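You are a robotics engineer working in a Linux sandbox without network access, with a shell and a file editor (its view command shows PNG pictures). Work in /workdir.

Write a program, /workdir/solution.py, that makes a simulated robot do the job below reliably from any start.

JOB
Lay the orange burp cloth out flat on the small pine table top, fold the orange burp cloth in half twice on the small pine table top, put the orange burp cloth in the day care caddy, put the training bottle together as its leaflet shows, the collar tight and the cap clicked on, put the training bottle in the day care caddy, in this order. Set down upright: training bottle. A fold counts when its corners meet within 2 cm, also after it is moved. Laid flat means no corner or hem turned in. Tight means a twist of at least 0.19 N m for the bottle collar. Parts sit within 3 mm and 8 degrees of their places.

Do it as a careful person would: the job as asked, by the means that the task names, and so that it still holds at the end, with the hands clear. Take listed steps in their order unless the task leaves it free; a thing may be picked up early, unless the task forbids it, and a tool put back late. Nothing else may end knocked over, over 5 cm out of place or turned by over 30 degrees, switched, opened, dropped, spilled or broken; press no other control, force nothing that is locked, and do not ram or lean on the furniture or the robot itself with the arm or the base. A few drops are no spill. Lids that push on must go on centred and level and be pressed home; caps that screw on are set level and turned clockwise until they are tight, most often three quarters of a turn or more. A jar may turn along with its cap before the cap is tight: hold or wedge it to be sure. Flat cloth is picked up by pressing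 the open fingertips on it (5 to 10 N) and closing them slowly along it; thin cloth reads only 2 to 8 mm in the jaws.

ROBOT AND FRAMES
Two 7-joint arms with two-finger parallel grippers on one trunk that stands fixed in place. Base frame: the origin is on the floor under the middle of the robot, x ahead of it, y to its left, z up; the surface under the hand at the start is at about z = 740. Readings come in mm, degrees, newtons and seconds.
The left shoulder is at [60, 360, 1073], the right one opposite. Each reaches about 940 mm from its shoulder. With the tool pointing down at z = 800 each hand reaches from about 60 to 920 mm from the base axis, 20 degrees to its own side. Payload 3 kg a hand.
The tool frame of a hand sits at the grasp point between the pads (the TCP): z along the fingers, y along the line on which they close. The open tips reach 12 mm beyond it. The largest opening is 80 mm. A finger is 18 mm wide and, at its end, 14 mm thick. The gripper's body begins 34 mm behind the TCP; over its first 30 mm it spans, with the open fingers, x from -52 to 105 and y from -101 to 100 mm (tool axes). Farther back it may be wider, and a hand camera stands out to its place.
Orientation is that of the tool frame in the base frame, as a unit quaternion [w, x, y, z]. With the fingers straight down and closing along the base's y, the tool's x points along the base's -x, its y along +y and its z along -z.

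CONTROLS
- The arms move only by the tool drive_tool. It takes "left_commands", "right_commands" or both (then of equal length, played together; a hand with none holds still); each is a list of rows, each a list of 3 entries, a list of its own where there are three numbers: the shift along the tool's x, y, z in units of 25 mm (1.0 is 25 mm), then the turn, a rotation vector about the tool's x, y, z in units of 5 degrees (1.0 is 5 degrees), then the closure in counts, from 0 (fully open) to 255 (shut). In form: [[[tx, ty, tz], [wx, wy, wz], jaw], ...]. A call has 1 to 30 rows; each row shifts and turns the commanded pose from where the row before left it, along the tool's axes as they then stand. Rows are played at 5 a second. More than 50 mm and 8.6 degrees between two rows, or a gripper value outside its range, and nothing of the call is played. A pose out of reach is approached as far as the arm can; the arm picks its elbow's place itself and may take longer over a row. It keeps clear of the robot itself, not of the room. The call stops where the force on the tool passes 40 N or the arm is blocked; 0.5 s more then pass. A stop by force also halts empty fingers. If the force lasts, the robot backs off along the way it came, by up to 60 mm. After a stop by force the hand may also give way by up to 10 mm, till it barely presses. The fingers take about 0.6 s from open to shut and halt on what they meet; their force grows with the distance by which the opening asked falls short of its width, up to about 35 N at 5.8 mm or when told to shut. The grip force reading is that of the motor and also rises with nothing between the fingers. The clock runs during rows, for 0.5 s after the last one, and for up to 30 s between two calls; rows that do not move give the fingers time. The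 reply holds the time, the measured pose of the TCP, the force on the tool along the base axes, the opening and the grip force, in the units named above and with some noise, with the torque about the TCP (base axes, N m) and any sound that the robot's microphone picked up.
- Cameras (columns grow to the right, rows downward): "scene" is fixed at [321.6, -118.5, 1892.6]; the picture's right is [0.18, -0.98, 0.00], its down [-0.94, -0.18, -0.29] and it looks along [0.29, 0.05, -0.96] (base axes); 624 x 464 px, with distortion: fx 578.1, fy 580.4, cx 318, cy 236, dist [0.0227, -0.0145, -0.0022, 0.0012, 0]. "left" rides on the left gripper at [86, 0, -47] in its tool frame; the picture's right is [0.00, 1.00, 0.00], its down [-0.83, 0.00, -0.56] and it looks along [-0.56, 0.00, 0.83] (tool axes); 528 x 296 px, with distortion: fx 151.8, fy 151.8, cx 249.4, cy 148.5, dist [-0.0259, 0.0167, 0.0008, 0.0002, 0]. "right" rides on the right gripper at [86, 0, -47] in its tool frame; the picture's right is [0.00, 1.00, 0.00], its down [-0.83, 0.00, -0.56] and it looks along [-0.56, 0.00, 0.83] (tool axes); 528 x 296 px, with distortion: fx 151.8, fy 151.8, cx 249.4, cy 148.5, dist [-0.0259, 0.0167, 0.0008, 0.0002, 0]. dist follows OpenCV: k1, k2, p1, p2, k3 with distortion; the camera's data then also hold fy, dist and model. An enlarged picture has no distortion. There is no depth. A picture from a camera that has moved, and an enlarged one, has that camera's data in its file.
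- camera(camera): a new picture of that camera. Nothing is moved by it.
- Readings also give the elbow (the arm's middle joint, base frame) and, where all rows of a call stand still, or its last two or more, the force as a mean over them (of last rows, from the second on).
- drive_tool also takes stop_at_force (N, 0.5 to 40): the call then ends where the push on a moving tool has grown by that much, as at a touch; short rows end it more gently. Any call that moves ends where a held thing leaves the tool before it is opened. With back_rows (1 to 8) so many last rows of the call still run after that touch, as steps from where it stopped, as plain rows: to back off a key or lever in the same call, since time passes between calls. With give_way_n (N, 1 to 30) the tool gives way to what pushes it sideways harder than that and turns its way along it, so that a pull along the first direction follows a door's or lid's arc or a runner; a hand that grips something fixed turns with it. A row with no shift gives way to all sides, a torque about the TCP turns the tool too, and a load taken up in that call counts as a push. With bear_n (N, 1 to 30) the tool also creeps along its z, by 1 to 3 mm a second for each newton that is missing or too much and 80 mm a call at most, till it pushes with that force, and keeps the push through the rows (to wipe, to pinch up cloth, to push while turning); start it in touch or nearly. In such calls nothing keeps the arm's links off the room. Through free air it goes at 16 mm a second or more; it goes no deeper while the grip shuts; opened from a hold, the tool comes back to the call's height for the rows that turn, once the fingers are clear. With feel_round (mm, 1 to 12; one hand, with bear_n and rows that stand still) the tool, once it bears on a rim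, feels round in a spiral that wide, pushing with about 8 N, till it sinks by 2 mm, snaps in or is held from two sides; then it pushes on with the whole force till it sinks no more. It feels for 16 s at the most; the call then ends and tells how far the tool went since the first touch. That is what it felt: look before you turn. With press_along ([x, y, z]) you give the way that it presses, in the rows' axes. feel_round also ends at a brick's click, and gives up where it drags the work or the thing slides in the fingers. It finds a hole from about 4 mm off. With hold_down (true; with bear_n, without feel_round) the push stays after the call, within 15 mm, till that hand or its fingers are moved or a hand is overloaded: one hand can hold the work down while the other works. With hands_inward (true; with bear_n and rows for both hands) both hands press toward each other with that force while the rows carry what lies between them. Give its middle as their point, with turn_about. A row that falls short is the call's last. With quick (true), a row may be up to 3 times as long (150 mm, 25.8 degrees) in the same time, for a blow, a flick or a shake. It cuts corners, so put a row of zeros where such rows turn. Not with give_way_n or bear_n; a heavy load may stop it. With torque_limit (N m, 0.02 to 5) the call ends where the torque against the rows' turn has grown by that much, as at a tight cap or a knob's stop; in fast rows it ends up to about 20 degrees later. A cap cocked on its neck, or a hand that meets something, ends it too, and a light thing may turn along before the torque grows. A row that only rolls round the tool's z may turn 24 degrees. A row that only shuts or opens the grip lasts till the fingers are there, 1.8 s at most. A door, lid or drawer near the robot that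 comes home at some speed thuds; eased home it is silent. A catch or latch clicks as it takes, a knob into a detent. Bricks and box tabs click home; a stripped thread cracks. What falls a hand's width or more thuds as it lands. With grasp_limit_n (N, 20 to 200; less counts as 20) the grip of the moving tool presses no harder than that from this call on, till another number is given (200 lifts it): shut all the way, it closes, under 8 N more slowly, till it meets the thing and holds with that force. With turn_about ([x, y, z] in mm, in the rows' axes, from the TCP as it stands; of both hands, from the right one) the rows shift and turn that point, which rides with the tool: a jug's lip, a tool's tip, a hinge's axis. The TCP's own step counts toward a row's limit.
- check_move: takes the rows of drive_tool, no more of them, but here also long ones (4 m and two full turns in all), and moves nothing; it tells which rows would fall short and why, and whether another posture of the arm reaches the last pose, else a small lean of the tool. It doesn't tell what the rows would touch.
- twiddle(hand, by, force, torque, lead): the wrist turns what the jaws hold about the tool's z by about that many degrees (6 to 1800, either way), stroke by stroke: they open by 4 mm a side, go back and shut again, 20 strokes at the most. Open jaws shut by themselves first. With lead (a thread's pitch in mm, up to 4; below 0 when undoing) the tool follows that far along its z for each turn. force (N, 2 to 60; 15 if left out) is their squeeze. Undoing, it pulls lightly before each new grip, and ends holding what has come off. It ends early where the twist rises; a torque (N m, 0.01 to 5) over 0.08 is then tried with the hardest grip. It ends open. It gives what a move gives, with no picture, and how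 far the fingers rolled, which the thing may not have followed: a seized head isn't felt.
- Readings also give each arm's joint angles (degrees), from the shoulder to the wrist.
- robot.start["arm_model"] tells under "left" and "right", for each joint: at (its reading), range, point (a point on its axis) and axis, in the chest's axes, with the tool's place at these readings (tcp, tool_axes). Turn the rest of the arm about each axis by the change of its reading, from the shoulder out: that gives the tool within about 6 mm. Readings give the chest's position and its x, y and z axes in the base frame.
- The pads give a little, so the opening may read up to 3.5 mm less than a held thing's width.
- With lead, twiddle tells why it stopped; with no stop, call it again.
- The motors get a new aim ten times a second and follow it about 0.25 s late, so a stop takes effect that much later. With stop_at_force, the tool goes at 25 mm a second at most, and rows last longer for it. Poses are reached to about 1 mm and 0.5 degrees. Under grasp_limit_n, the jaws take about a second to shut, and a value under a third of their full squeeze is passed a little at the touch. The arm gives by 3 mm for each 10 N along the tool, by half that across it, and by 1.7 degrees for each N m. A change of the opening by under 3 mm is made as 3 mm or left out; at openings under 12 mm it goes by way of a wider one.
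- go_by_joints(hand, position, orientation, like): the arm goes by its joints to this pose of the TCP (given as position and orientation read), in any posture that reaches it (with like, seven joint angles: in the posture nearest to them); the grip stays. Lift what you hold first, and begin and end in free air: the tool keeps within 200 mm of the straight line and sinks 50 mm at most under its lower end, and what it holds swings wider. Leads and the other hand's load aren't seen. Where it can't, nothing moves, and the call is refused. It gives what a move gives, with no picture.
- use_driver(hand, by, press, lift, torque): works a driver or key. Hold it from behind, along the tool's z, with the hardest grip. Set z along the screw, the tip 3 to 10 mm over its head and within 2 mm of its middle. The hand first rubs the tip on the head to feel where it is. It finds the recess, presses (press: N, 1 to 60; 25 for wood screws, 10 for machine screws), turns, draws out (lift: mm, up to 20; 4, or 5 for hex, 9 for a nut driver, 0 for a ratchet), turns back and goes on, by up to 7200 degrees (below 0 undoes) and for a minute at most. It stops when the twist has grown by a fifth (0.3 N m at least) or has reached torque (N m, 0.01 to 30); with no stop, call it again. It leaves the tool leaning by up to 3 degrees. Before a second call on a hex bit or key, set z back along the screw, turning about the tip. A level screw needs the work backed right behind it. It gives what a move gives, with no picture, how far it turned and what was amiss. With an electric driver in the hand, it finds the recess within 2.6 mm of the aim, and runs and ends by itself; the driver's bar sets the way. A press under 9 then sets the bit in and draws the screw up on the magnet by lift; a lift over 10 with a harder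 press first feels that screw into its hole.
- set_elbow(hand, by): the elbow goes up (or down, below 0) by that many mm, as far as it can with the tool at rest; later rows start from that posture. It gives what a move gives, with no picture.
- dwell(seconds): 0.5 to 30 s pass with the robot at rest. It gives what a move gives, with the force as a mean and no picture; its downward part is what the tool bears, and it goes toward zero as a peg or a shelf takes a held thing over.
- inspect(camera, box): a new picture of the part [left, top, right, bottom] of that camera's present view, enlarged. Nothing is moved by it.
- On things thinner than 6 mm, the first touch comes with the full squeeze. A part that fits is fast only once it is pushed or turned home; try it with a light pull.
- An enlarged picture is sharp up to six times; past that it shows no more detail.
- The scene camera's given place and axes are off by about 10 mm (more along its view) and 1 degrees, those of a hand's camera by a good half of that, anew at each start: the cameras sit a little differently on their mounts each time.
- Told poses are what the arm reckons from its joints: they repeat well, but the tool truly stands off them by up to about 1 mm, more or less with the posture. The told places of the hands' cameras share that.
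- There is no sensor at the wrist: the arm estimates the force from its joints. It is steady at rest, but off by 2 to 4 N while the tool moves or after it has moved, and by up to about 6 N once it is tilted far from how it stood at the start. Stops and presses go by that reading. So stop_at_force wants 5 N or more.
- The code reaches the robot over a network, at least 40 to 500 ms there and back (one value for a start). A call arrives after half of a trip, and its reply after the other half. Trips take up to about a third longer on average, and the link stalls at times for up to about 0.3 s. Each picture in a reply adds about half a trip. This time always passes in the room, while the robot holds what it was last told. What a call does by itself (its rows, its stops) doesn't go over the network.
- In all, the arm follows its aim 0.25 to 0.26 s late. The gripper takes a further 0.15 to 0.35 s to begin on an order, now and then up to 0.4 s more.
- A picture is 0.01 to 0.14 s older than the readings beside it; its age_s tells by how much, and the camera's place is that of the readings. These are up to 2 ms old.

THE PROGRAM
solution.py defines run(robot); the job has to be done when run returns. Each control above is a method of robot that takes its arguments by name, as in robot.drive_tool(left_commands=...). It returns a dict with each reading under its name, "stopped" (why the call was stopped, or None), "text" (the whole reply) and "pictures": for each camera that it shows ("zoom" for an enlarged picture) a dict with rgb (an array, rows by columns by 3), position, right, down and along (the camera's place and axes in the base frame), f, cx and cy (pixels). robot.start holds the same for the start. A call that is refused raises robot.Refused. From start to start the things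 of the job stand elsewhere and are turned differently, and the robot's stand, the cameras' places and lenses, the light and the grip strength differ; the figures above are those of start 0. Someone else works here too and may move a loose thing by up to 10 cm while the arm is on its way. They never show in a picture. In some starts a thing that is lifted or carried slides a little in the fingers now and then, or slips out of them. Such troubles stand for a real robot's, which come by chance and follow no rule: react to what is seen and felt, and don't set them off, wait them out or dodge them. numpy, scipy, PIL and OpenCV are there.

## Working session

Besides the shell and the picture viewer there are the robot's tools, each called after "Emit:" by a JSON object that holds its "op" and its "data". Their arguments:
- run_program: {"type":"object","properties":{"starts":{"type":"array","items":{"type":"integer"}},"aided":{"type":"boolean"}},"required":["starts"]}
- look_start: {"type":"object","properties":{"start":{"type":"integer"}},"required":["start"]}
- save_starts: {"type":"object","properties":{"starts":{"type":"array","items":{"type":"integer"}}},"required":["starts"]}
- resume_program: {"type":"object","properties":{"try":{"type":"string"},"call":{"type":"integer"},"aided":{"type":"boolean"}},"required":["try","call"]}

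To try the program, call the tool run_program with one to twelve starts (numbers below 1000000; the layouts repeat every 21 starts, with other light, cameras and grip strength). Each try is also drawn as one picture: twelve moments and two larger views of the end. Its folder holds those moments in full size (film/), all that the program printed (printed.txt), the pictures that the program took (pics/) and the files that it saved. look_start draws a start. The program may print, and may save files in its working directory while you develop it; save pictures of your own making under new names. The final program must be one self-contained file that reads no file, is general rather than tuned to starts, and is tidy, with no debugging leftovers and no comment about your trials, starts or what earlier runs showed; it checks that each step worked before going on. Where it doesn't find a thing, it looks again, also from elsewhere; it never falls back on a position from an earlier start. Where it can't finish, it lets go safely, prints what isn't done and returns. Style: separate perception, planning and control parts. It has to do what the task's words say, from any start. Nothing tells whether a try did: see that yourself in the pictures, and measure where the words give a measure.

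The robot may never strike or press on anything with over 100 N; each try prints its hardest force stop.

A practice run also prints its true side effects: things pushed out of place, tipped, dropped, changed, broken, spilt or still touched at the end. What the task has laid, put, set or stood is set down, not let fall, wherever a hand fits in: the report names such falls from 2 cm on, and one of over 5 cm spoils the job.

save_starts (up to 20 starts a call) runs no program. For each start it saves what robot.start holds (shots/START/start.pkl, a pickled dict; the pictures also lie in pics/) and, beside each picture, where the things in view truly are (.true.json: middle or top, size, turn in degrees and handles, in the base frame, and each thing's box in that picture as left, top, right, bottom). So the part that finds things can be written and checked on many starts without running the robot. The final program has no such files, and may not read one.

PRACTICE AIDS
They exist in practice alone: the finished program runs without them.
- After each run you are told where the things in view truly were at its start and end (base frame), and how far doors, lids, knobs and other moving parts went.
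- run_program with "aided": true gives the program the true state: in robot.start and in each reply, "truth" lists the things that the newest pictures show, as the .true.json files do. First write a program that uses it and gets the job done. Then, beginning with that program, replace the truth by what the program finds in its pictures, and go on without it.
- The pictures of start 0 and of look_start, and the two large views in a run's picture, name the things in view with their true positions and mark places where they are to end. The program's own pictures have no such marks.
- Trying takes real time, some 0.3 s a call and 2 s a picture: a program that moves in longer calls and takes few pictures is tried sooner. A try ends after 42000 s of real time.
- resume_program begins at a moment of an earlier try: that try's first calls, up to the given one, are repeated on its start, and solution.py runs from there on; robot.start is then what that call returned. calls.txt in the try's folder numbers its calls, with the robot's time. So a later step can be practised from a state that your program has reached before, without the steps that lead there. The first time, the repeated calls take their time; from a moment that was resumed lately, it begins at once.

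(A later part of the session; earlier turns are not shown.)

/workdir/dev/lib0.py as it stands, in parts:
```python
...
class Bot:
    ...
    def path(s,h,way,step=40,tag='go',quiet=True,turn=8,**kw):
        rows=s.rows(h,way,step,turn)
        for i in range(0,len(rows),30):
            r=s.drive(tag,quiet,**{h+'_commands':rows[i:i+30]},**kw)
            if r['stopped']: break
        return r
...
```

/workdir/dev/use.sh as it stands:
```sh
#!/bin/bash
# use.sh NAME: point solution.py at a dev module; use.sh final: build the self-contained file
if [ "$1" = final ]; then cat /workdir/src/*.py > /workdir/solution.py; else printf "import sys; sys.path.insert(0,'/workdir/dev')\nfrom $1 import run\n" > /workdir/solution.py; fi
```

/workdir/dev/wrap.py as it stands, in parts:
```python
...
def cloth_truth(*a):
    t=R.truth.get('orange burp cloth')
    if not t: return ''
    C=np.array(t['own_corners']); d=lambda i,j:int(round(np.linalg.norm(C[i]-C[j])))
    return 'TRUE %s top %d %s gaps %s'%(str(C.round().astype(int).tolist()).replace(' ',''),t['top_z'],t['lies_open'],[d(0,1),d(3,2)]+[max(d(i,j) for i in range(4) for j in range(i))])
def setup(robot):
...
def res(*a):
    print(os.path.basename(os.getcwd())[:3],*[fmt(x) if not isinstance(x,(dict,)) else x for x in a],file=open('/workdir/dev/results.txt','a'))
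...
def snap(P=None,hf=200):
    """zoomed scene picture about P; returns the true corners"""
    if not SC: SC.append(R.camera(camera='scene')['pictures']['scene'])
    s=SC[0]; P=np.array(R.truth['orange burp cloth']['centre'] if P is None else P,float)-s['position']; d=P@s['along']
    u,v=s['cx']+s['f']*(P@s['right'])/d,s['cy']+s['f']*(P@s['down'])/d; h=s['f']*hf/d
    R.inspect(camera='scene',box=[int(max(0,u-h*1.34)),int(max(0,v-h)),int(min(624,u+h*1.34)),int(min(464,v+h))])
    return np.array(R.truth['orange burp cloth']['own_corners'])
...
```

```bash
cd /workdir; cat src/60_station.py; grep -n "def plan_first_fold" -B1 -A 75 src/50_planning.py
```

```text
# ======================================================================================
# The job: looking around and moving about
# ======================================================================================

class Station:
    """The robot at its table, with what it knows of the scene."""

    def __init__(self, robot):
        self.arms = Arms(robot)
        self.eyes = Eyes(robot, self.arms)
        self.scene = None
        self.load = {LEFT: None, RIGHT: None}

    def travel(self, hand, goal, opening=None):
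        """Takes a hand to goal past everything on the table; slowly if it carries a part."""
        load, start = self.load[hand], self.arms.pose(hand)
        step = 14.0 if load else 40.0
        boxes = hand_boxes(max(self.arms.opening(hand), opening or 0.0), load)
        route = []
        if load and start[2] < TABLE_Z + GRIPS[load].height + 2 * CARRY_HEIGHT:
            route = plan_low_carry(self.scene, hand, start, goal, boxes, load)
        route += plan_route(self.scene, hand, [start, *route][-1], goal, boxes, [load])
        if opening is not None:
            self.arms.asked_opening[hand] = opening
        for waypoint in route[:-1]:
            if not self.arms.is_at({hand: waypoint}, 3.0):
                if hand == RIGHT:
                    self.arms.straighten(RIGHT)
                self.arms.move(hand, waypoint, step=step)
        if hand == RIGHT:
            self.arms.straighten(RIGHT)
        self.arms.move(hand, goal, step=step)

    def rest(self, *hands):
        for hand in hands:
            if np.linalg.norm(self.arms.pose(hand) - REST[hand]) > 10:
                self.travel(hand, REST[hand])
                self.arms.straighten(hand)

    def look_down(self, hand, camera_xy, distance, yaw, tilt, *window):
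        self.travel(hand, plan_lookout(hand, camera_xy, distance, yaw, tilt), FULL_OPENING)
        return self.eyes.look(hand, *window)

    def calibrate(self):
        """Learns both hand cameras; returns the views taken for that."""
        hands, pictures = {LEFT: 210.0, RIGHT: -190.0}, {LEFT: [], RIGHT: []}
        self.arms.move_together({hand: pose(self.arms.pose(hand), SAFE_Z) for hand in hands})
        for yaw, tilt in ((0, 22), (-55, 22), (0, 0), (55, 22)):
            self.arms.move_together({hand: camera_over([470.0, y, TABLE_Z], 390.0, yaw, tilt)
                                     for hand, y in hands.items()}, rest=1)
            for hand in hands:
                pictures[hand].append(self.eyes.picture(hand))
        return [view for hand in hands for view in self.eyes.calibrate(hand, pictures[hand])]

    def survey(self):
        views = self.calibrate()
        self.arms.move(LEFT, REST[LEFT])
        table = self.search("table", find_table, views, [(540, -100), (400, 0)], 390.0, 15.0)
        x, y = max(table.low[0] + 130, 440.0), table.centre[1]
        leaflet = self.search("leaflet", lambda seen: find_leaflet(seen[-1:], table), [],
                              [(x, y), (x + 60, y + 60), (x, y - 80)], 390.0, 0.0)
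        self.scene = Scene(table, Box(table.centre, np.zeros(2)), leaflet, {})
        self.locate_caddy()
        self.rest(RIGHT)
        self.locate_parts(PARTS)

    def search(self, name, finder, views, lookouts, distance, tilt):
        """Runs finder on the views at hand, then with more that the right hand takes from high up."""
        for lookout in [None] * bool(views) + lookouts:
            if lookout is not None:
                self.arms.try_move({RIGHT: [camera_over([*lookout, TABLE_Z], distance, 0.0, tilt)]}, rest=1)
                views = views + [self.eyes.look(RIGHT)]
            found = finder(views)
            if found is not None:
                return found
        raise Trouble(f"the {name} was not found")

    def locate_caddy(self):
        table = self.scene.table
        for along, across in ((200, 170), (140, 260), (260, 240)):
            view = self.look_down(RIGHT, np.maximum(table.low + [along, across], [480, -420]), 390.0, 0.0, 22.0)
            caddy = find_caddy([view], table)
            if caddy is not None:
                self.scene.caddy = caddy
                return
        raise Trouble("the caddy was not found")

    def look_into_caddy(self):
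        """The cloth as it lies in the caddy."""
        caddy = self.scene.caddy
        for along in (0.3, 0.0, 0.5):
            view = self.look_down(RIGHT, caddy.point(along, 0), 300.0, 90.0, 22.0, caddy.centre, CADDY_SIZE / 2 + 10)
            cloth = find_cloth(view, caddy.centre, CADDY_SIZE / 2 + 10, {}, CADDY_FLOOR_Z + 6)
            if cloth is not None and caddy.distance(cloth.outline).max() < 0:
                return cloth
        raise Trouble("the cloth does not lie in the caddy")

    def look_across(self, lookouts, distance, half, target=None):
        """Views from over the lookouts, each by the hand on that side, of a target or of what lies under them."""
        views = []
        for lookout in lookouts:
            hand = hand_for(lookout)
            self.rest(OTHER[hand])
            views.append(self.look_down(hand, lookout, distance, REST[hand][3], 20.0,
                                        lookout if target is None else target, half, (TABLE_Z, TABLE_Z + 30)))
        self.rest(RIGHT)
        return views

    def scan_table(self, *first):
        """Views from any lookouts that are to come first, then of the table's left part from other sides each time."""
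        offsets = (((170, -170), (340, -170)), ((120, -20), (400, -40)), ((150, -450), (300, -450)))
        for lookouts in (*first, *(self.scene.table.corners[3] + offsets)):
            yield self.look_across(lookouts, 400.0, np.array([280, 240]))

    def locate_parts(self, parts):
        """Finds upright parts on the table."""
        missing = list(parts)
        for views in self.scan_table():
            missing = [part for part in missing if not self.note_part(views, part, *self.scene.parts_area, 0.3)]
            if not missing:
                return
        raise Trouble(f"the {missing[0].name} was not found standing on the table")

    def find_fallen(self, part):
        """Looks for a part that is not where it was and notes its place; returns how it lies, or None if it stands."""
        marks = [(BELLY, TABLE_Z), (CAP, SEAT_Z[CAP])] if part is WHOLE else [(part, TABLE_Z)]
        table, lost_at = self.scene.table, self.scene.places[part]
        grid = Grid(*((table.low, table.high) if part is WHOLE else self.scene.parts_area), 4.0)
        allowed = partial(self.scene.could_stand, part)
        preference = allowed(grid.xy) * 500 / (500 + np.linalg.norm(grid.xy - lost_at, axis=2))
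        for overview in self.scan_table([lost_at]):
            for _ in range(2):
                near, strength = find_patch(overview, marks[-1][0].colour, grid, preference)
                if strength < 0.1:
                    break
                lookouts = near + [(0, 0), (140 if near[0] < 480 else -140, 0), (-20, 90)]
                views = self.look_across(lookouts, 330.0, 35 + 0.8 * part.height, near)
                if self.note_part(views, part, near - 60, near + 61, 0.65):
                    return None
                lie, match = find_lie(views, part, marks, near, allowed)
                if match > 0.2 and (lie.tilt > 5 or lie.foot[2] > TABLE_Z + 10):
                    self.scene.places[part] = lie.on_axis(part.height / 2)[:2]
                    return lie
                if self.note_part(views, part, near - 60, near + 61, 0.3):
                    return None
                preference[np.linalg.norm(grid.xy - near, axis=2) < 50] = 0
        raise Trouble(f"the {part.name} was not found on the table")

    def note_part(self, views, part, low, high, least, lowest=BEYOND_FINGERS):
        """Notes where a part stands if the views show it well enough between these corners; returns whether they do."""
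        scene, marks = self.scene, self.scene.marks(part)
        place, score = find_upright(views, marks, low, high, lowest, partial(scene.could_stand, part))
        against_white = part is BOTTLE and place[1] > scene.table.high[1] - 50
        if score < (0.6 * least if against_white or marks[0][0] is not part else least):
            return False
        scene.places[part] = place
        if scene.ring_z(part):
            scene.handles = find_handles(views, place, scene.ring_z(part))
        return True

    def sight(self, hand, part):
        """Looks at a part's place from where the hand is; returns whether it stands there, and notes just where."""
        place = self.scene.places[part]
        view = self.eyes.look(hand, place, 62.0, (TABLE_Z, TABLE_Z + part.height))
        return self.note_part([view], part, place - 20, place + 21, 0.3, WHOLE_PICTURE)

    def touch_down(self, hand, lowest, force=5.0, step=1.5):
        """Lowers a hand till it touches something or its TCP is at lowest; returns whether it touched."""
        goal = at_height(self.arms.pose(hand), lowest)
        return self.arms.try_move({hand: [goal]}, step=step, stop_at_force=force) is not None

    def lift(self, hands, by, step=30.0):
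        """Takes the push off slowly, then goes straight up."""
        poses = {hand: self.arms.pose(hand) for hand in hands}
        self.arms.try_move({hand: [shifted(p, dz=10)] for hand, p in poses.items()}, step=5.0)
        self.arms.try_move({hand: [shifted(p, dz=by)] for hand, p in poses.items()}, step=step)

    def lift_to(self, hand, z):
        self.lift([hand], max(10.0, z - self.arms.pose(hand)[2]))

    def let_go(self):
        """Sets down whatever the hands hold and takes them clear."""
        for hand in (LEFT, RIGHT):
            with suppress(Trouble):
                if self.arms.asked_opening[hand] == 0 and self.arms.opening(hand) > 0.6:
                    self.touch_down(hand, TABLE_Z + TIP + 5, force=6.0, step=5.0)
                    self.arms.set_opening([hand], min(self.arms.opening(hand) + 20, FULL_OPENING))
            with suppress(Trouble):
                self.load[hand] = None
                self.lift_to(hand, 980.0)
                if self.scene:
                    self.rest(hand)
389-
390:def plan_first_fold(scene, cloth):
391-    """For each hand, the pinch on the cloth's middle line, then the way that lays both halves down together."""
392-    middles = {RIGHT: cloth.corners[:2].mean(0), LEFT: cloth.corners[2:].mean(0)}
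393-    across = unit(middles[LEFT] - middles[RIGHT])
394-    along, points, ways = turned(across, -90.0), scene.obstacles(), {}
395-    stations = ((0, 0), (0, 135), (-130, 135), (-130, 118), (-80, 98), (30, 30), (70, 11), (100, 19))
396-    for hand, outward in ((LEFT, across), (RIGHT, -across)):
397-        options = ([pose(middles[hand] + (ahead - PINCH_BIAS) * along - inset * outward, ON_CLOTH_Z + 0.15 * lean + up,
398-                         bearing(-outward), -lean * outward) for ahead, up in stations]
399-                   for inset in (16, 24, 32) for lean in (0, 8, 16, 22))
400-        ways[hand] = first_clear(hand, options, points, hand_boxes(48.0))
401-        if ways[hand] is None:
402-            raise Trouble(f"there is no room for the {hand} hand at the cloth")
403-    return ways
404-
405-
406-def scooping(tip, roll, opening=0.0):
407-    """The pose, jaws along x and wrist leaning back by roll, that has the near finger's inner tip at tip."""
408-    result = pose(tip, tip[2], 90.0, (-roll, 0.0))
409-    result[:3] += tool_axes(result) @ [0.0, -opening / 2, -TIP]
410-    return result
411-
412-
413-def plan_scoop(front, y, roll):
414-    """Places for the near fingertip: down before the table, in under the overhanging hems, up onto the top."""
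415-    depth = FULL_OPENING * np.sin(np.radians(roll)) - 5
416-    stations = ((-39, 80), (-39, 0), (-35, -0.55 * depth), (-23, -0.83 * depth), (-7, -depth), (-4, -5), (0, 4), (2, 5))
417-    return [np.array([front + ahead, y, TABLE_Z + up]) for ahead, up in stations]
418-
419-
420-def plan_edge_place(scene):
421-    """The y at which the cloth is scooped off the front edge: clear of the caddy and not too near the shoulder."""
422-    for y in np.arange(max(scene.caddy.high[1] + 135, -110.0), 0.0, 10.0):
423-        if stretch(RIGHT, scooping(plan_scoop(scene.front, y - 15, 25.0)[0], 25.0, FULL_OPENING)) > 215:
424-            break
425-    return y
426-
427-
428-def plan_second_fold(held, goal):
429-    """The way on which the scooped hems roll over from the fingertips' place held to goal."""
430-    return [scooping(held + [15, 0, 31], 10), scooping(held + [60, 0, 52], -8), scooping(goal + [-200, 0, 55], -15),
431-            scooping(goal + [-120, 0, 75], -8), scooping(goal + [-40, 0, 60], 0), scooping(goal, 0)]
432-
433-
434-def plan_lifting(held):
435-    """The way that peels the cloth off the table by its scooped hems, till it hangs free."""
436-    return [scooping(held + [ahead, 0, rise], roll)
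437-            for ahead, rise, roll in ((10, 50, 10), (60, 120, 0), (130, 175, 0), (150, 250, 0))]
438-
439-
440-def plan_laying_in(caddy, hanging):
441-    """The way that lays the cloth, which hangs that far from the fingertips, along the far half of the caddy."""
442-    first = CADDY_SIZE[0] / 2 - CADDY_WALL - 30
443-    last = first - hanging - 15
444-    stations = ((first, 254), (first, hanging + 8), (first - 25, hanging - 15), (last + 20, 46), (last, 14),
445-                (last - 18, 14), (last - 50, 14))
446-    return [pose(caddy.centre + turned([along, 16.0], caddy.yaw), CADDY_FLOOR_Z + up + TIP, 90 + caddy.yaw)
447-            for along, up in stations]
448-
449-
450-def plan_standing_in(caddy, cloth):
451-    """The pose in which the right hand leaves the bottle in the caddy, between its near wall and the cloth."""
452-    wall = CADDY_WALL - CADDY_SIZE[0] / 2
453-    hems = turned(cloth.outline - caddy.centre, -caddy.yaw)[:, 0].min()
454-    place = caddy.centre + turned([np.clip((wall + hems) / 2, wall + 44, wall + 62), 0.0], caddy.yaw)
455-    for pitch in (0, 7, 14, 20):
456-        release = gripping(place, CADDY_FLOOR_Z + GRIPS[WHOLE].height + 0.15 * pitch, 0.0, pitch)
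457-        if in_reach(RIGHT, release, shifted(release, dz=100)):
458-            break
459-    return release
```

```bash
cd /workdir; cat src/80_bottle.py
```

```text
# ======================================================================================
# The job: the bottle
# ======================================================================================

RELEASE_Z = {BAND: 782.5, RING: 817.5, VENT: 828.0, NIPPLE: 842.0, COLLAR: 830.0, CAP: 848.0}
FEELING_Z = {BAND: 815.0, RING: 833.0, VENT: 852.0, NIPPLE: 864.0, COLLAR: 858.0, CAP: 872.0}
SEAT_SLACK = {BAND: 2.5, RING: 2.5, VENT: 2.5, NIPPLE: 5.0, COLLAR: 8.0, CAP: 8.0}
WIDTH_WITHOUT = {BAND: 61.5, RING: 48.0, VENT: 8.0, NIPPLE: 8.0, COLLAR: 39.0, CAP: 28.0}
NECK_Z, TIGHT_Z, HEADROOM = 844.5, 855.7, 26.0


class BottleWork:
    """Moves the bottle's parts with the left hand, puts them together, and packs the bottle with the right."""

    def __init__(self, station):
        self.station, self.arms, self.eyes, self.scene = station, station.arms, station.eyes, station.scene

    # ---------------------------------------------------------------- taking and leaving parts

    def handles_on(self, part):
        return self.scene.handles if self.scene.ring_z(part) else None

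    def hover_over(self, hand, part, pitches):
        """Brings the open hand over a part, looks again till the part is where it was thought; returns the grasp."""
        scene = self.scene
        for _ in range(5):
            place, handles = scene.places[part], scene.handles
            plan = plan_grasp(scene, hand, part, place, self.arms.pose(hand)[3], pitches, self.handles_on(part))
            grasp, room = plan or (None, 0.0)
            if pitches is not PITCHES and room < 5:
                self.shift(part, plan_bench if part is WHOLE else plan_parking)
                continue
            if room < 1:
                self.make_room(part)
                continue
            self.station.rest(OTHER[hand])
            self.station.travel(hand, shifted(grasp, dz=100), GRIPS[part].opening)
            if not self.station.sight(hand, part):
                self.find_again(part)
            elif np.linalg.norm(scene.places[part] - place) < 8 and abs(wrap(scene.handles - handles, 0, 180)) < 12:
                return pose(scene.places[part], grasp[2], grasp[3], grasp[4:])
        raise Trouble(f"the {part.name} could not be pinned down")

    def take(self, hand, part, pitches=PITCHES):
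        """Picks a part off the table; returns the pose in which it was gripped."""
        grip = GRIPS[part]
        for _ in range(3):
            grasp = self.hover_over(hand, part, pitches)
            above = max(TABLE_Z + part.height + TIP + 4 - grasp[2], 10.0)
            self.arms.move(hand, shifted(grasp, dz=above), step=25.0, tolerance=1.5)
            self.station.touch_down(hand, grasp[2], force=9.0, step=5.0)
            if self.arms.pose(hand)[2] < grasp[2] + 2.5:
                self.arms.set_opening([hand], 0.0, rows=3, grasp_limit_n=20)
                if abs(self.arms.opening(hand) - grip.width) < 4:
                    self.station.load[hand] = part
                    self.arms.move(hand, shifted(grasp, dz=CARRY_HEIGHT), step=7.0)
                    return grasp
            self.arms.set_opening([hand], grip.opening)
            self.station.lift([hand], 100)
        raise Trouble(f"the {part.name} could not be gripped")

    def offset_in_hand(self, view, part):
        """How far the held part seems to sit from its place between the fingers; raises Dropped if it is gone."""
        here, grip = self.arms.pose(LEFT), GRIPS[part]
        seen, score = find_upright([view], [(part, here[2] - grip.height)], here[:2] - 24, here[:2] + 25, WHOLE_PICTURE)
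        if self.arms.opening(LEFT) < 0.6 * grip.width:
            raise Dropped(f"the {part.name} slipped out of the hand")
        return np.linalg.norm(seen - here[:2]) if score > 0.1 else np.inf

    def set_down(self, part, place, pitch, handles):
        """Stands the held part on the table; handles is the bearing of the ring's handles less the hand's yaw."""
        plan = plan_grasp(self.scene, LEFT, part, place, self.arms.pose(LEFT)[3], [pitch])
        if plan is None:
            raise Trouble(f"there is no way to set the {part.name} down")
        self.station.travel(LEFT, at_height(plan[0], max(self.arms.pose(LEFT)[2], plan[0][2] + CARRY_HEIGHT)))
        self.station.touch_down(LEFT, plan[0][2] + 0.3, force=6.0, step=2.5)
        if part is RING:
            self.scene.handles = plan[0][3] + handles
        self.leave(LEFT, part)

    def leave(self, hand, part):
        """Opens a hand, notes the part as being there, and takes the hand up."""
        self.station.load[hand] = None
        self.scene.places[part] = self.arms.pose(hand)[:2]
        self.arms.set_opening([hand], GRIPS[part].opening)
        self.station.lift([hand], 105)

    def stand_up(self, part, lie):
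        """Takes a fallen part across its axis and lets it down on its foot; returns whether there was room for that."""
        arms, hand, opening = self.arms, hand_for(lie.foot), FALLEN_GRIPS[part].opening
        self.station.rest(OTHER[hand])
        for way in islice(plan_standing_up(self.scene, hand, part, lie), 8):
            self.station.travel(hand, way[0], opening)
            arms.straighten(hand)
            if arms.can_follow(hand, track_along(way, 60.0, 10.0)):
                break
        else:
            return False
        (_, approach, grip, *rolling, release, _), before = way, dict(arms.readings)
        arms.move(hand, approach, step=25.0)
        arms.try_move({hand: [grip]}, step=5.0, stop_at_force=9.0)
        if arms.is_at({hand: grip}, 4.0):
            arms.set_opening([hand], 0.0, rows=3, grasp_limit_n=20)
        if 0.8 * GRIPS[part].width < arms.opening(hand) < opening - 5:
            with suppress(Dropped):
                arms.try_move({hand: [*rolling, shifted(release, dz=12)]}, step=15.0, turn=6.0)
                self.station.touch_down(hand, release[2], force=6.0, step=2.5)
        arms.set_opening([hand], opening, rows=3)
        self.scene.places[part] = arms.pose(hand)[:2]
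        away = backed_off(arms.pose(hand), 70.0)
        arms.try_move({hand: [away, shifted(away, dz=50), pose(away, CROSSING_Z, away[3])]}, step=15.0)
        if arms.readings[hand + "_joint angles"][5] < 0:
            arms.take_posture(hand, before, before[hand + "_joint angles"])
        return True

    def bring_into_open(self, part, lie):
        """Takes a fallen part from above and leaves it, still lying, where there is room around it."""
        scene, station, hand = self.scene, self.station, hand_for(lie.foot)
        lengthways = lie.toward if part in (BOTTLE, WHOLE) else None
        plan = plan_grasp(scene, hand, part, scene.places[part], REST[hand][3], PITCHES, lengthways, ANY_GRIP)
        if plan is None or plan[1] < 1:
            raise Trouble(f"the fallen {part.name} cannot be reached")
        grasp, place = plan[0], plan_bench(scene, part)
        station.travel(hand, shifted(grasp, dz=100), FULL_OPENING)
        station.touch_down(hand, grasp[2], force=6.0, step=5.0)
        with suppress(Dropped):
            self.arms.set_opening([hand], 0.0, rows=3, grasp_limit_n=20)
            station.load[hand] = part
            station.lift([hand], CARRY_HEIGHT)
            station.travel(hand, pose(place, grasp[2] + CARRY_HEIGHT, middle_yaw(hand, place)))
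            station.touch_down(hand, grasp[2], force=6.0, step=2.5)
        self.leave(hand, part)

    def is_beside_bottle(self, part):
        return part in PARTS[1:] and np.linalg.norm(self.scene.places[part] - self.scene.places[BOTTLE]) < 120

    def make_room(self, part):
        """Slides the bottle by its neck away from a part that cannot be reached beside it."""
        if not self.is_beside_bottle(part):
            raise Trouble(f"the {part.name} cannot be reached")
        self.station.rest(RIGHT)
        neck = self.reach_around_bottle(NECK_Z)
        with suppress(Dropped):
            self.arms.set_opening([LEFT], 0.0, rows=3, grasp_limit_n=20)
            self.arms.try_move({LEFT: [pose(plan_room(self.scene, part), neck[2] + 1, neck[3])]}, step=6.0)
        self.leave(LEFT, BOTTLE)
        self.look_from_above(neck[3])

    def find_again(self, part):
        """Finds a part that is not where it was, and stands it up if it has fallen over."""
        for _ in range(7):
            self.station.rest(LEFT, RIGHT)
            lie = self.station.find_fallen(part)
            if lie is None:
                return
            if self.stand_up(part, lie):
                continue
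            if self.is_beside_bottle(part):
                self.make_room(part)
            else:
                self.bring_into_open(part, lie)
        raise Trouble(f"the {part.name} could not be stood up")

    def shift(self, part, choose_place):
        """Moves a part to the place that choose_place gives, and sees that it stands there."""
        for _ in range(5):
            try:
                grasp = self.take(LEFT, part)
                pitch = grasp[4:] @ heading(grasp[3])
                self.set_down(part, choose_place(self.scene, part), pitch, self.scene.handles - grasp[3])
                if self.station.sight(LEFT, part):
                    return
            except Dropped:
                self.leave(LEFT, part)
            self.find_again(part)
        raise Trouble(f"the {part.name} could not be moved")

    def clear_cloth_zone(self):
        for part in sorted(PARTS, key=lambda p: -p.height):
            if cloth_zone_gap(self.scene, part, self.scene.places[part]) < 0:
                self.shift(part, plan_parking)
        self.station.rest(LEFT)

    # ---------------------------------------------------------------- putting the bottle together

    @property
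    def bench_yaw(self):
        return middle_yaw(LEFT, self.scene.places[BOTTLE])

    def look_at_bottle(self):
        """Notes where the bottle stands under the hand; returns the view, or None if it is not there."""
        place = self.scene.places[BOTTLE]
        view = self.eyes.look(LEFT, place, 45.0, (TABLE_Z, self.arms.pose(LEFT)[2] + 10))
        return view if self.station.note_part([view], BOTTLE, place - 20, place + 21, 0.3) else None

    def bring_over_bottle(self, part, yaw):
        """Carries the held part over the bottle; returns the pose there, or None if either of them has moved."""
        z = self.scene.stack_top + HEADROOM + GRIPS[part].height
        for _ in range(3):
            place = self.scene.places[BOTTLE]
            self.station.travel(LEFT, pose(place, z, yaw))
            view = self.look_at_bottle()
            if view is None or self.offset_in_hand(view, part) > 2.5:
                return None
            if np.linalg.norm(self.scene.places[BOTTLE] - place) < 6:
                return pose(self.scene.places[BOTTLE], z, yaw)
        return None

    def lower_onto_bottle(self, part, over):
        """Lowers the held part to its seat, trying a little aside where it catches; returns whether it got there."""
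        z, start_z = RELEASE_Z[part] + GRIPS[part].height, over[2] - HEADROOM + 6
        for radius, angle in [(0.0, 0.0), *product((1.2, 2.2), (0, 180, 60, 240, 120, 300))]:
            start = pose(over[:2] + radius * heading(angle), start_z, over[3])
            self.arms.move(LEFT, start, step=8.0, tolerance=1.0)
            caught = part is RING and self.arms.follow({LEFT: plan_circling(start)}, stop_at_force=7.0)
            if not caught and not self.station.touch_down(LEFT, z + 6, force=7.0, step=4.0):
                self.station.touch_down(LEFT, z, force=6.0, step=1.5)
            if self.arms.pose(LEFT)[2] < z + SEAT_SLACK[part]:
                return True
            self.arms.try_move({LEFT: [shifted(self.arms.pose(LEFT), dz=5)]}, step=5.0)
            start_z = self.arms.pose(LEFT)[2]
        return False

    def look_from_above(self, yaw):
        """Looks at the bottle with the empty hand over it, and for it if it has been moved."""
        for _ in range(3):
            self.station.travel(LEFT, pose(self.scene.places[BOTTLE], self.scene.stack_top + 70, yaw))
            view = self.look_at_bottle()
            if view is not None:
                return view
            self.station.locate_parts([BOTTLE])
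        raise Trouble("the bottle was not found")

    def sits_right(self, part):
        """Whether a part that was let go sits on the bottle's axis at the height of its seat."""
        view = self.look_from_above(self.bench_yaw)
        axis = self.scene.places[BOTTLE]
        seen, score = find_upright([view], [(part, SEAT_Z[part])], axis - 12, axis + 13)
        return score > 0.2 and np.linalg.norm(seen - axis) < 3.0

    def put_aside(self, part, place, handles):
        self.station.lift_to(LEFT, self.scene.stack_top + HEADROOM + GRIPS[part].height)
        self.set_down(part, place, 0.0, handles)

    def reach_around_bottle(self, z, turn=0.0):
        """Lowers the open fingers on either side of the bottle, clear of its handles; returns the hand's pose."""
        yaw = self.scene.handles if RING in self.scene.fitted else self.bench_yaw + turn
        self.arms.asked_opening[LEFT] = FULL_OPENING
        self.look_from_above(wrap(yaw, self.bench_yaw, 180.0))
        self.station.touch_down(LEFT, z, force=6.0, step=5.0)
        return self.arms.pose(LEFT)

    def take_back(self, part, turn):
        """Feels for a part on the bottle and returns it to the table; tells whether there was anything to feel."""
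        middle = self.reach_around_bottle(FEELING_Z[part], turn)
        with suppress(Dropped):
            for aside in np.outer((0, 12, -12), heading(middle[3])):
                self.arms.set_opening([LEFT], FULL_OPENING)
                self.arms.try_move({LEFT: [shifted(middle, *aside)]}, step=5.0)
                self.arms.set_opening([LEFT], WIDTH_WITHOUT[part] - 1.5, rows=3, grasp_limit_n=20)
                if self.arms.opening(LEFT) > WIDTH_WITHOUT[part]:
                    self.arms.set_opening([LEFT], 0.0)
                    self.station.load[LEFT] = part
                    self.put_aside(part, plan_parking(self.scene, part), 0.0)
                    return True
        self.leave(LEFT, part)
        return False

    def recover(self, part):
        """Deals with a part that slipped on its way to the bottle; returns whether it has fallen into its seat."""
        self.leave(LEFT, part)
        for turn in (0.0, 50.0, -50.0):
            if np.linalg.norm(self.scene.places[part] - self.scene.places[BOTTLE]) > 40:
                break
            if part is BAND and self.sits_right(part):
                return True
            if not self.take_back(part, turn):
                break
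            self.look_from_above(self.bench_yaw)
        self.find_again(part)
        return False

    def put_on_seat(self, part):
        """Takes a part from the table and leaves it on the bottle, or else where it stood; returns whether it is on."""
        grip = GRIPS[part]
        grasp = self.take(LEFT, part, [0])
        handles = self.scene.handles - grasp[3]
        over = self.bring_over_bottle(part, self.bench_yaw + (150.0 if part is COLLAR else 0.0))
        if over is None or not self.lower_onto_bottle(part, over):
            self.put_aside(part, self.scene.places[part], handles)
            return False
        if part is COLLAR:
            self.arms.hold([LEFT], 3, bear_n=10)
            self.roll(300.0, 12.0, bear_n=10)
            self.arms.hold([LEFT], 2, bear_n=3)
        self.arms.set_opening([LEFT], grip.width + (7 if part is COLLAR else 16))
        self.station.load[LEFT] = None
        self.station.lift_to(LEFT, max(self.scene.stack_top, SEAT_Z[part] + part.height) + 30)
        return True

    def restore_under(self, part):
        """After a failed try with a part, puts back the loose part under it if that has come off the bottle."""
        scene, under = self.scene, PARTS[PARTS.index(part) - 1]
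        if under not in (VENT, NIPPLE):
            self.look_from_above(self.bench_yaw)
        elif not self.sits_right(under):
            scene.fitted, both_at = scene.fitted[:-1], scene.places[part]
            elsewhere = plan_parking(replace(scene, places={**scene.places, under: both_at}), part)
            self.shift(part, lambda *_: elsewhere)
            scene.places[under] = both_at
            self.find_again(under)
            self.restore_under(under)
            self.fit(under)

    def fit(self, part):
        """Puts a part on the bottle, makes it fast, and sees that it sits right."""
        for _ in range(5):
            try:
                if self.put_on_seat(part):
                    break
            except Dropped:
                if self.recover(part):
                    break
            self.restore_under(part)
        else:
            raise Trouble(f"the {part.name} could not be put on the bottle")
        del self.scene.places[part]
        self.scene.fitted += (part,)
        if part is COLLAR:
            self.screw_collar_tight()
        if part is CAP:
            self.press_cap_home()
        if not self.sits_right(part):
            raise Trouble(f"the {part.name} does not sit right on the bottle")

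    def roll(self, degrees, per_row, **options):
        """Turns the left hand clockwise, seen from above; returns why it stopped, or None."""
        rows = int(np.ceil(degrees / per_row))
        return self.arms.drive({LEFT: [((0, 0, 0), (0, 0, degrees / rows), 0.0)] * rows}, **options)

    def screw_collar_tight(self):
        """Twists the collar by its boss under a 30 N press till the bottle turns along, which takes about 0.35 N m."""
        yaw = self.bench_yaw + 75.0
        self.look_from_above(yaw)
        for _ in range(8):
            place, handles = self.scene.places[BOTTLE], self.scene.handles
            self.arms.asked_opening[LEFT] = 50.0
            self.arms.move(LEFT, pose(place, 884.0, yaw), step=20.0, tolerance=1.5)
            self.station.touch_down(LEFT, TIGHT_Z + 7, force=7.0, step=5.0)
            self.arms.hold([LEFT], 3, bear_n=6)
            self.arms.set_opening([LEFT], 0.0, rows=2, grasp_limit_n=200)
            self.arms.hold([LEFT], 5, bear_n=30)
            stopped = self.roll(140.0, 5.0, bear_n=30, torque_limit=1.0)
            pressed, z = self.arms.readings["left_force"][2] > 24 and not stopped, self.arms.pose(LEFT)[2]
            self.arms.hold([LEFT], 3, bear_n=4)
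            self.arms.set_opening([LEFT], 54.0)
            self.station.lift([LEFT], 40.0)
            self.look_from_above(yaw)
            if pressed and wrap(handles - self.scene.handles, 70.0, 180.0) > 25:
                if z > TIGHT_Z + 2.6:
                    raise Trouble("the collar has jammed on its thread")
                return
        raise Trouble("the collar did not come tight")

    def press_cap_home(self):
        """Presses on the cap with the shut fingertips till it clicks."""
        home = SEAT_Z[CAP] + CAP.height + TIP
        self.arms.set_opening([LEFT], 0.0)
        self.arms.move(LEFT, pose(self.scene.places[BOTTLE], home + 14, self.arms.pose(LEFT)[3]), step=8.0)
        for force in (8, 18, 30, 30):
            self.arms.hold([LEFT], 5, bear_n=force)
        clicked = self.arms.pose(LEFT)[2] < home + 2
        self.station.lift([LEFT], 50)
        if not clicked:
            raise Trouble("the cap did not click on")

    def assemble(self):
        self.station.rest(RIGHT)
        self.shift(BOTTLE, plan_bench)
        for part in PARTS[1:]:
            self.fit(part)
        self.scene.places[WHOLE] = self.scene.places.pop(BOTTLE)

    # ---------------------------------------------------------------- packing it

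    def carry_to_caddy(self, release):
        """Stands the bottle in the caddy, or beside it if it slides in the fingers or its place is not free."""
        arms, station = self.arms, self.station
        beside = shifted(release, dy=self.scene.caddy.high[1] + 90 - release[1], dz=TABLE_Z - CADDY_FLOOR_Z)
        over_rim = release[2] + CADDY_RIM_Z - CADDY_FLOOR_Z + HEADROOM
        self.take(RIGHT, WHOLE, [release[4]])
        width = arms.opening(RIGHT)
        station.travel(RIGHT, shifted(beside, dz=CARRY_HEIGHT))
        arms.move(RIGHT, at_height(beside, over_rim), step=14.0)
        arms.straighten(RIGHT, twist=8.0)
        for goal in (release, beside) if abs(arms.opening(RIGHT) - width) < 1.5 else (beside,):
            arms.try_move({RIGHT: [at_height(p, over_rim) for p in (arms.pose(RIGHT), goal)]}, step=14.0)
            if not station.touch_down(RIGHT, goal[2] + 8, force=6.0, step=5.0):
                station.touch_down(RIGHT, goal[2] - 4)
            if arms.pose(RIGHT)[2] < goal[2] + HEADROOM:
                return self.leave(RIGHT, WHOLE)
        raise Trouble("the bottle could not be set down")

    def pack(self):
        """Lifts the finished bottle by the foot of its cap and stands it in the caddy, before the cloth."""
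        for _ in range(5):
            self.station.rest(LEFT)
            self.station.locate_caddy()
            try:
                self.carry_to_caddy(plan_standing_in(self.scene.caddy, self.station.look_into_caddy()))
                if self.station.sight(RIGHT, WHOLE) and self.scene.caddy.distance(self.scene.places[WHOLE]) < -25:
                    return
            except Dropped:
                self.leave(RIGHT, WHOLE)
                self.find_again(WHOLE)
        raise Trouble("the bottle could not be stood in the caddy")
```

```bash
cd /workdir; cat dev/wrap.py; ls dev; python - <<'EOF'
from PIL import Image
fs=['runs/174_start347/pics/229_zoom.png','runs/174_start347/pics/251_zoom.png','runs/174_start347/pics/256_zoom.png','runs/174_start351/pics/242_left.png','runs/174_start351/pics/243_right.png','runs/174_start351/pics/222_zoom.png']
W=Image.new('RGB',(1800,800))
for i,f in enumerate(fs):
    im=Image.open(f); im.thumbnail((600,400)); W.paste(im,(i%3*600,i//3*400))
W.save('view/a.png')
EOF
```

```text
"""dev wrapper: logging, truth checks, step selection"""
from devlib import *
import cv2,traceback
K=build(); globals().update({k:v for k,v in K.__dict__.items() if not k.startswith('__')})
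NM=dict(zip(PARTS,['training bottle','name band','handle ring','air vent','bottle nipple','bottle collar','travel cap']))
R=None
def fmt(a):
    if isinstance(a,np.ndarray) and a.size>24: return '.'
    if isinstance(a,np.ndarray): return np.array2string(a,precision=1,suppress_small=True).replace('\n','')
    if isinstance(a,(float,np.floating)): return '%.2f'%a
    if isinstance(a,(tuple,list)): return '('+' '.join(map(fmt,a))+')'
    if isinstance(a,Part): return a.name
    if isinstance(a,Lie): return 'Lie%s t%d b%d'%(fmt(a.foot),a.tilt,a.toward)
    if isinstance(a,Box): return 'Box%s%s%.1f'%(fmt(a.centre),fmt(a.size),a.yaw)
    if isinstance(a,Cloth): return '%.3f %s %s'%(a.area/CLOTH_SIZE.prod(),fmt(a.box),str(a.corners.round().astype(int).tolist()).replace(' ',''))
    if isinstance(a,(str,int,bool,np.bool_)) or a is None: return str(a)
    return '.'
def log(*a):
    t=' '.join(x for x in map(fmt,a) if x not in('.','(.)','(. .)')); print('#',t,file=R.f,flush=True); print(R.n,t,file=open('steps.log','a'))
def trace(owner,name,after=None,enter=False):
    fn=getattr(owner,name)
    def w(*a,**k):
        if enter: log('>',name,*a)
        try: r=fn(*a,**k)
        except Trouble as e: log('!',name,*a,str(e)); raise
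        log(name,*a,'->',r,*([after(r,*a,**k)] if after else [])); return r
    setattr(owner,name,w)
def true_part(p):
    t=R.truth.get(NM[p]); return t and (np.array(t['centre'][:2]),t['foot_top_z'][0],t['tilt'])
def part_err(r,views,m,*_,**k):
    t=true_part(m[0][0]); return t and ('err',r[0]-t[0],'tz',t[1],'tilt',t[2])
def cloth_truth(*a):
    t=R.truth.get('orange burp cloth')
    if not t: return ''
    C=np.array(t['own_corners']); d=lambda i,j:int(round(np.linalg.norm(C[i]-C[j])))
    return 'TRUE %s top %d %s gaps %s'%(str(C.round().astype(int).tolist()).replace(' ',''),t['top_z'],t['lies_open'],[d(0,1),d(3,2)]+[max(d(i,j) for i in range(4) for j in range(i))])
def setup(robot):
    global R
    R=Proxy(robot)
    trace(K,'find_upright',part_err); trace(K,'find_handles',lambda *a:(R.truth.get('handle ring',{}).get('yaw'),R.truth.get('bottle collar',{}).get('foot_top_z')))
    fc=Arms.can_follow
    def cf(s,h,t): r=fc(s,h,t); log('can_follow',h,len(t),r); return r
    Arms.can_follow=cf
    for n in('find_table','find_caddy','find_leaflet','plan_parking','plan_bench','plan_low_carry','find_hem','find_halves'): trace(K,n)
    trace(K,'find_patch'); trace(K,'find_lie',lambda r,v,p,*a:('mid',r[0].on_axis(p.height/2),'true',str({k:v for k,v in R.truth.get(NM.get(p,'training bottle'),{}).items() if k in('centre','tilt')})))
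    trace(K,'find_cloth',cloth_truth); trace(K,'find_front_edge',lambda *a:('true',R.truth['small pine table top']['top'][0]-360.))
    for c in (BottleWork,getattr(K,'ClothWork',None)):
        for n in list(vars(c)) if c else []:
            if not n.startswith('_') and callable(getattr(c,n)) and n not in('look_at_bottle','handles_on','look','check_fold','lies_flat','slide','measure_overhang','scoop_at_edge','fold'): trace(c,n)
    trace(Station,'let_go',enter=True)
    return R
def keep(st,tag):
    pickle.dump(dict(cal=st.eyes.calibration,scene=st.scene.__dict__|{'places':{p.name:v for p,v in st.scene.places.items()},'fitted':[p.name for p in st.scene.fitted],**{k:getattr(st.scene,k).__dict__ for k in('table','caddy','leaflet')}},asked=st.arms.asked_opening,n=R.n),open(f'state_{tag}.pk','wb')); log('KEEP',tag,R.n)
def restore(st,f):
    d=pickle.load(open(f,'rb')); s=d['scene']; st.eyes.calibration=d['cal']; st.arms.asked_opening=d['asked']
    s.pop('stack_top',0); s.setdefault('cloth_on_table',any(t in f for t in('cleared','flat','fold'))); st.scene=Scene(**{**s,'fitted':tuple(p for p in PARTS if p.name in s.get('fitted',())),'places':{p:s['places'][p.name] for p in (*PARTS,WHOLE) if p.name in s['places']},**{k:Box(**s[k]) for k in('table','caddy','leaflet')}})
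def pop():
    q=json.load(open('/workdir/dev/queue.json')); json.dump(q[1:],open('/workdir/dev/queue.json','w')); return q[0]
def res(*a):
    print(os.path.basename(os.getcwd())[:3],*[fmt(x) if not isinstance(x,(dict,)) else x for x in a],file=open('/workdir/dev/results.txt','a'))
def resume(robot,run,tag):
    st=Station(setup(robot)); restore(st,f'/workdir/runs/{run}/state_{tag}.pk'); st.arms.readings.update(R.dwell(seconds=0.5)); return st
SC=[]
def snap(P=None,hf=200):
    """zoomed scene picture about P; returns the true corners"""
    if not SC: SC.append(R.camera(camera='scene')['pictures']['scene'])
    s=SC[0]; P=np.array(R.truth['orange burp cloth']['centre'] if P is None else P,float)-s['position']; d=P@s['along']
    u,v=s['cx']+s['f']*(P@s['right'])/d,s['cy']+s['f']*(P@s['down'])/d; h=s['f']*hf/d
    R.inspect(camera='scene',box=[int(max(0,u-h*1.34)),int(max(0,v-h)),int(min(624,u+h*1.34)),int(min(464,v+h))])
    return np.array(R.truth['orange burp cloth']['own_corners'])
def ints(a): return str(np.round(a).astype(int).tolist()).replace(' ','')
__pycache__
asm.py
bench.py
bl.sh
cl.py
cl.sh
clothonly.py
clothx.py
collect.py
devlib.py
e1.py
e2.py
e3.py
e4.py
e5.py
e6.py
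ed.py
edge.py
elbow.py
emu.py
f1rel.py
f1stat.py
f2.py
flatpics.py
folds.sh
fs.py
fs2.py
fs3.py
last.sh
layouts.py
lib0.py
low.py
mont.py
paths.txt
pic_at.py
plot.py
q.py
queue.json
quiet.txt
results.txt
sheet.py
show.sh
slip.py
sp.sh
st.sh
t_arm.py
t_cal.py
t_cloth.py
t_col.py
t_edge.py
t_hem.py
t_hem2.py
t_hem3.py
t_hem4.py
t_hem5.py
t_hem6.py
t_hem7.py
t_hem8.py
t_hem9.py
t_lie.py
t_look.py
t_near.py
t_over.py
t_pad.py
t_plan.py
t_prof.py
t_prof2.py
t_scene.py
t_top.py
t_true.py
t_up.py
t_w.py
top.py
use.sh
wall.py
whole.py
wrap.py
x1.py
x2.py
```

View /workdir/view/a.png

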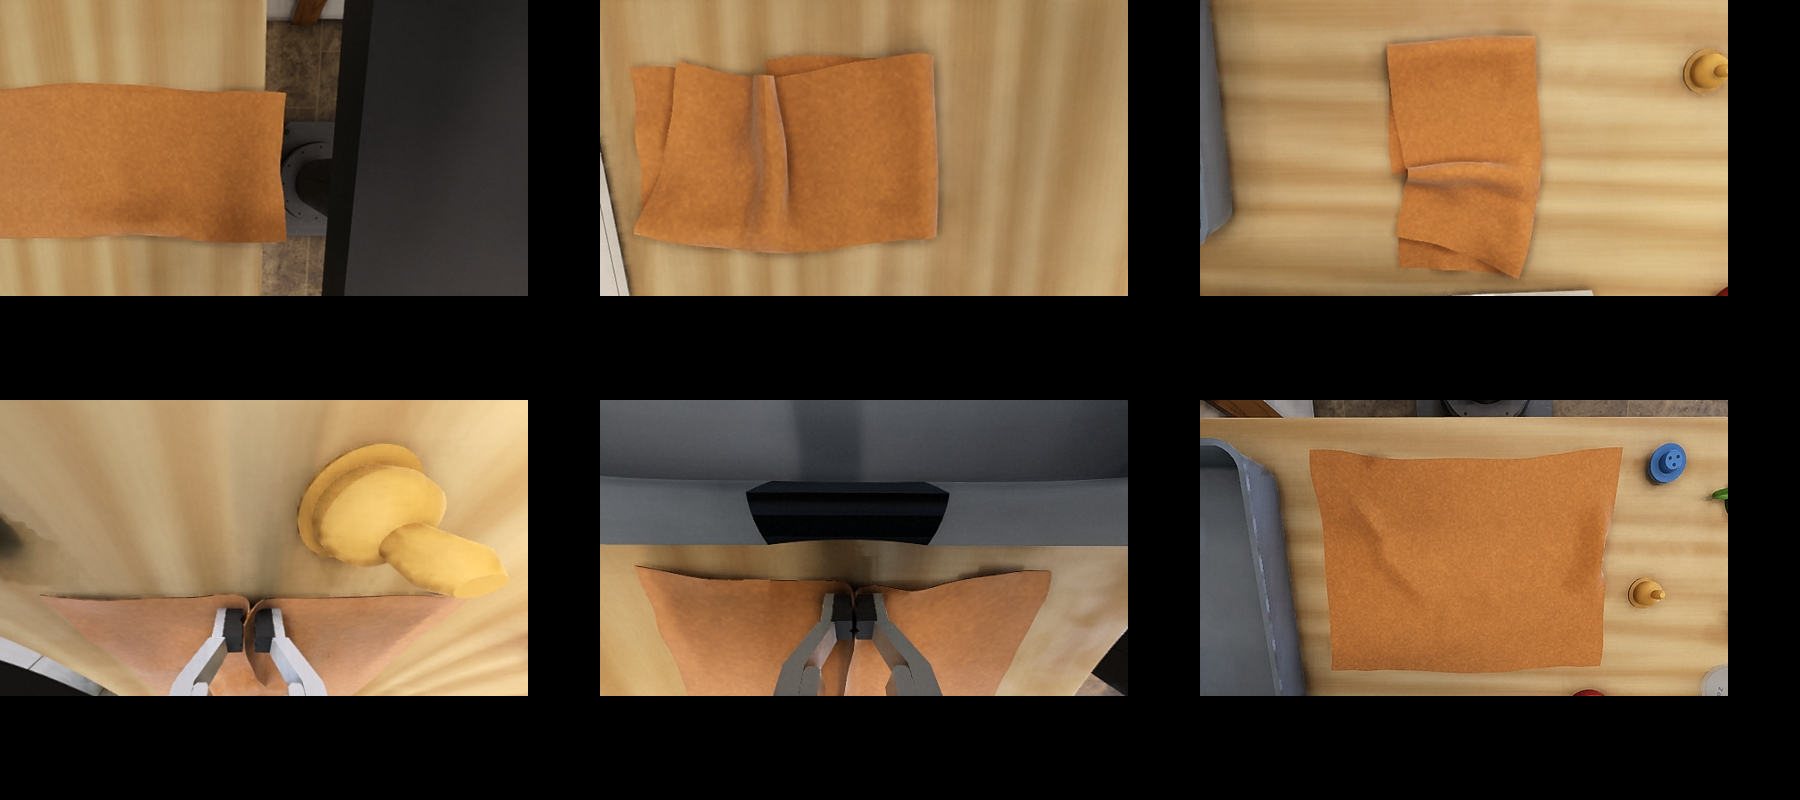

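```bash
cd /workdir; cat dev/pic_at.py; cat dev/devlib.py | head -70; cp -r src data/src_ctx19a; cp solution.py data/solution_run174.py
```

```text
"""pic_at.py RUN out cols scale n1 n2 ...: montage of the pictures taken at these call numbers (or 'C:from,to' = the cloth looks)"""
import sys,glob,re,os
sys.path.insert(0,'/workdir/dev'); from mont import mont
d='/workdir/runs/'+sys.argv[1]; calls=[l.split() for l in open(d+'/calls.log') if not l.startswith('#')]
ns=[int(c[0]) for c in calls if c[2] in('camera','inspect')]
files=sorted(f for f in glob.glob(d+'/pics/*.png') if not os.path.basename(f).startswith('000'))
assert len(ns)==len(files),(len(ns),len(files))
M=dict(zip(ns,files)); want=[]
for a in sys.argv[5:]:
    if a.startswith('C:'):
        lo,hi=map(int,a[2:].split(',')); want+=[int(l.split()[0]) for l in open(d+'/steps.log') if 'find_cloth' in l and lo<=int(l.split()[0])<=hi]
    else: want.append(int(a))
mont([M[n] for n in want],'/workdir/view/'+sys.argv[2],int(sys.argv[3]),float(sys.argv[4])); print(want)
"""dev helpers: build the sources into a module, logging proxy"""
import glob,types,sys,pickle,os,builtins,time,json
import numpy as np
np.set_printoptions(precision=1,suppress=True,linewidth=220)
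def source(): return ''.join(open(f).read() for f in sorted(glob.glob('/workdir/src/*.py')))
def build(src=None):
    src=src or source()
    m=types.ModuleType('core'); sys.modules['core']=m
    import linecache; linecache.cache['core.py']=(len(src),None,src.splitlines(True),'core.py')
    exec(compile(src,'core.py','exec'),m.__dict__); return m
class Proxy:
    def __init__(s,robot):
        s.r=robot; s.start=robot.start; s.Refused=robot.Refused; s.truth={}; s.n=0; s.last=robot.start; s.note(robot.start); s.f=open('calls.log','a'); s.g=open('moves.pk','ab')
    def note(s,r):
        for t in r.get('truth') or []: s.truth[t['name']]=t
    def __getattr__(s,name):
        fn=getattr(s.r,name)
        def call(**k):
            r=fn(**k); s.n+=1; s.note(r)
            if name!='check_move': s.last=r
            if name in('drive_tool','go_by_joints'): pickle.dump((s.n,name,k,{a:b for a,b in r.items() if a not in('pictures','truth')}),s.g); s.g.flush()
            hs=[h for h in('left','right') if (h+'_commands' in k or k.get('hand')==h) and h+'_position' in r]
            extra=[l[:130] for l in r['text'].split('\n') if not l.startswith(('left_','right_','time','chest','stops so far'))] if name in('drive_tool','go_by_joints') else ''
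            print(s.n,r.get('time'),name,{a:b for a,b in k.items() if not a.endswith(('commands','position','orientation','like'))} or '',*[f"{h[0]}[{len(k.get(h+'_commands',[]))}] {r[h+'_position']} F{r[h+'_force']} Tz{r[h+'_ft_torque'][2]} w{r[h+'_width']} g{r[h+'_grasp_force']} E{[int(v) for v in r[h+'_elbow']]}"+(" J%s"%[round(v) for v in r[h+'_joint angles']] if h=='right' else '') for h in hs],extra or '',file=s.f,flush=True)
            return r
        return call
```

```bash
cd /workdir; cat > dev/peek.py <<'EOF'
from wrap import *
import wrap
from PIL import Image
def run(robot):
    R=setup(robot); s=robot.start
    res({k:s[k] for k in s if k.endswith(('_position','_width','_force','stopped')) and 'chest' not in k})
    P=[Image.fromarray(R.camera(camera=c)['pictures'][c]['rgb']) for c in('right','left')]
    snap(None,200); P.append(Image.fromarray(R.last['pictures']['zoom']['rgb'])); res(cloth_truth())
    W=Image.new('RGB',(1600,340))
    for i,im in enumerate(P): im.thumbnail((530,338)); W.paste(im,(i*530,0))
    W.save('/workdir/view/peek_%s.png'%os.path.basename(os.getcwd())[:3])
EOF
dev/use.sh peek; : > dev/results.txt
```

```text
(no output)
```

Emit:
{"op": "resume_program", "data": {"try": "174_start347", "call": 207, "aided": true}}

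```text
start 347: the program ran to its end; ended at 332 s after 4 calls; force stops 0; side effects: burp cloth is still touched; picture: runs/175_start347/film.png
truly, at the start (base frame, mm): orange burp cloth middle [462.0, -102.0, 751.0], its own corners [[378.0, -211.0, 741.0], [620.0, -252.0, 746.0], [548.0, 9.0, 741.0], [304.0, 48.0, 742.0]], 61% lying open; small pine table top top [610.0, -82.0, 740.0], turned 90.0 degrees; day caddy top [470.0, -395.0, 744.0], turned -90.0 degrees; training bottle middle [324.0, 375.0, 789.0], turned -84.0 degrees; name band middle [615.0, 84.0, 749.0], turned -51.0 degrees; handle ring middle [320.0, 225.0, 757.0], turned 69.0 degrees; air vent middle [414.0, 267.0, 751.0], turned 94.0 degrees; bottle nipple middle [486.0, 169.0, 758.0], turned -80.0 degrees; bottle collar middle [490.0, 271.0, 752.0], turned 68.0 degrees; travel cap middle [630.0, 255.0, 761.0], turned -151.0 degrees; bottle leaflet middle [813.0, -128.0, 873.0], turned -88.0 degrees; chocolate chip blondie middle [510.0, 483.0, 754.0], turned -93.0 degrees; day care caddy middle [470.0, -395.0, 770.0], turned -90.0 degrees; lemon bar middle [400.0, 483.0, 754.0], turned -89.0 degrees; small baking sheet middle [455.0, 520.0, 746.0], turned -90.0 degrees; raspberry bar middle [510.0, 558.0, 754.0], turned -91.0 degrees
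truly, at the end (base frame, mm): orange burp cloth middle [515.0, -65.0, 746.0], its own corners [[583.0, -129.0, 741.0], [586.0, -127.0, 741.0], [586.0, -115.0, 772.0], [622.0, -127.0, 769.0]], 25% lying open; small pine table top top [610.0, -82.0, 740.0], turned 90.0 degrees; day caddy top [470.0, -395.0, 744.0], turned -90.0 degrees; training bottle middle [324.0, 375.0, 789.0], turned -84.0 degrees; name band middle [735.0, 240.0, 749.0], turned -145.0 degrees; handle ring middle [320.0, 225.0, 757.0], turned 69.0 degrees; air vent middle [414.0, 267.0, 751.0], turned 94.0 degrees; bottle nipple middle [486.0, 169.0, 758.0], turned -80.0 degrees; bottle collar middle [490.0, 271.0, 752.0], turned 68.0 degrees; travel cap middle [630.0, 255.0, 761.0], turned -151.0 degrees; bottle leaflet middle [813.0, -128.0, 873.0], turned -88.0 degrees; day care caddy middle [470.0, -395.0, 770.0], turned -90.0 degrees; lemon bar middle [400.0, 483.0, 754.0], turned -89.0 degrees; chocolate chip blondie middle [510.0, 483.0, 754.0], turned -93.0 degrees; small baking sheet middle [455.0, 520.0, 746.0], turned -90.0 degrees; fudge brownie middle [400.0, 558.0, 754.0], turned -87.0 degrees
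```

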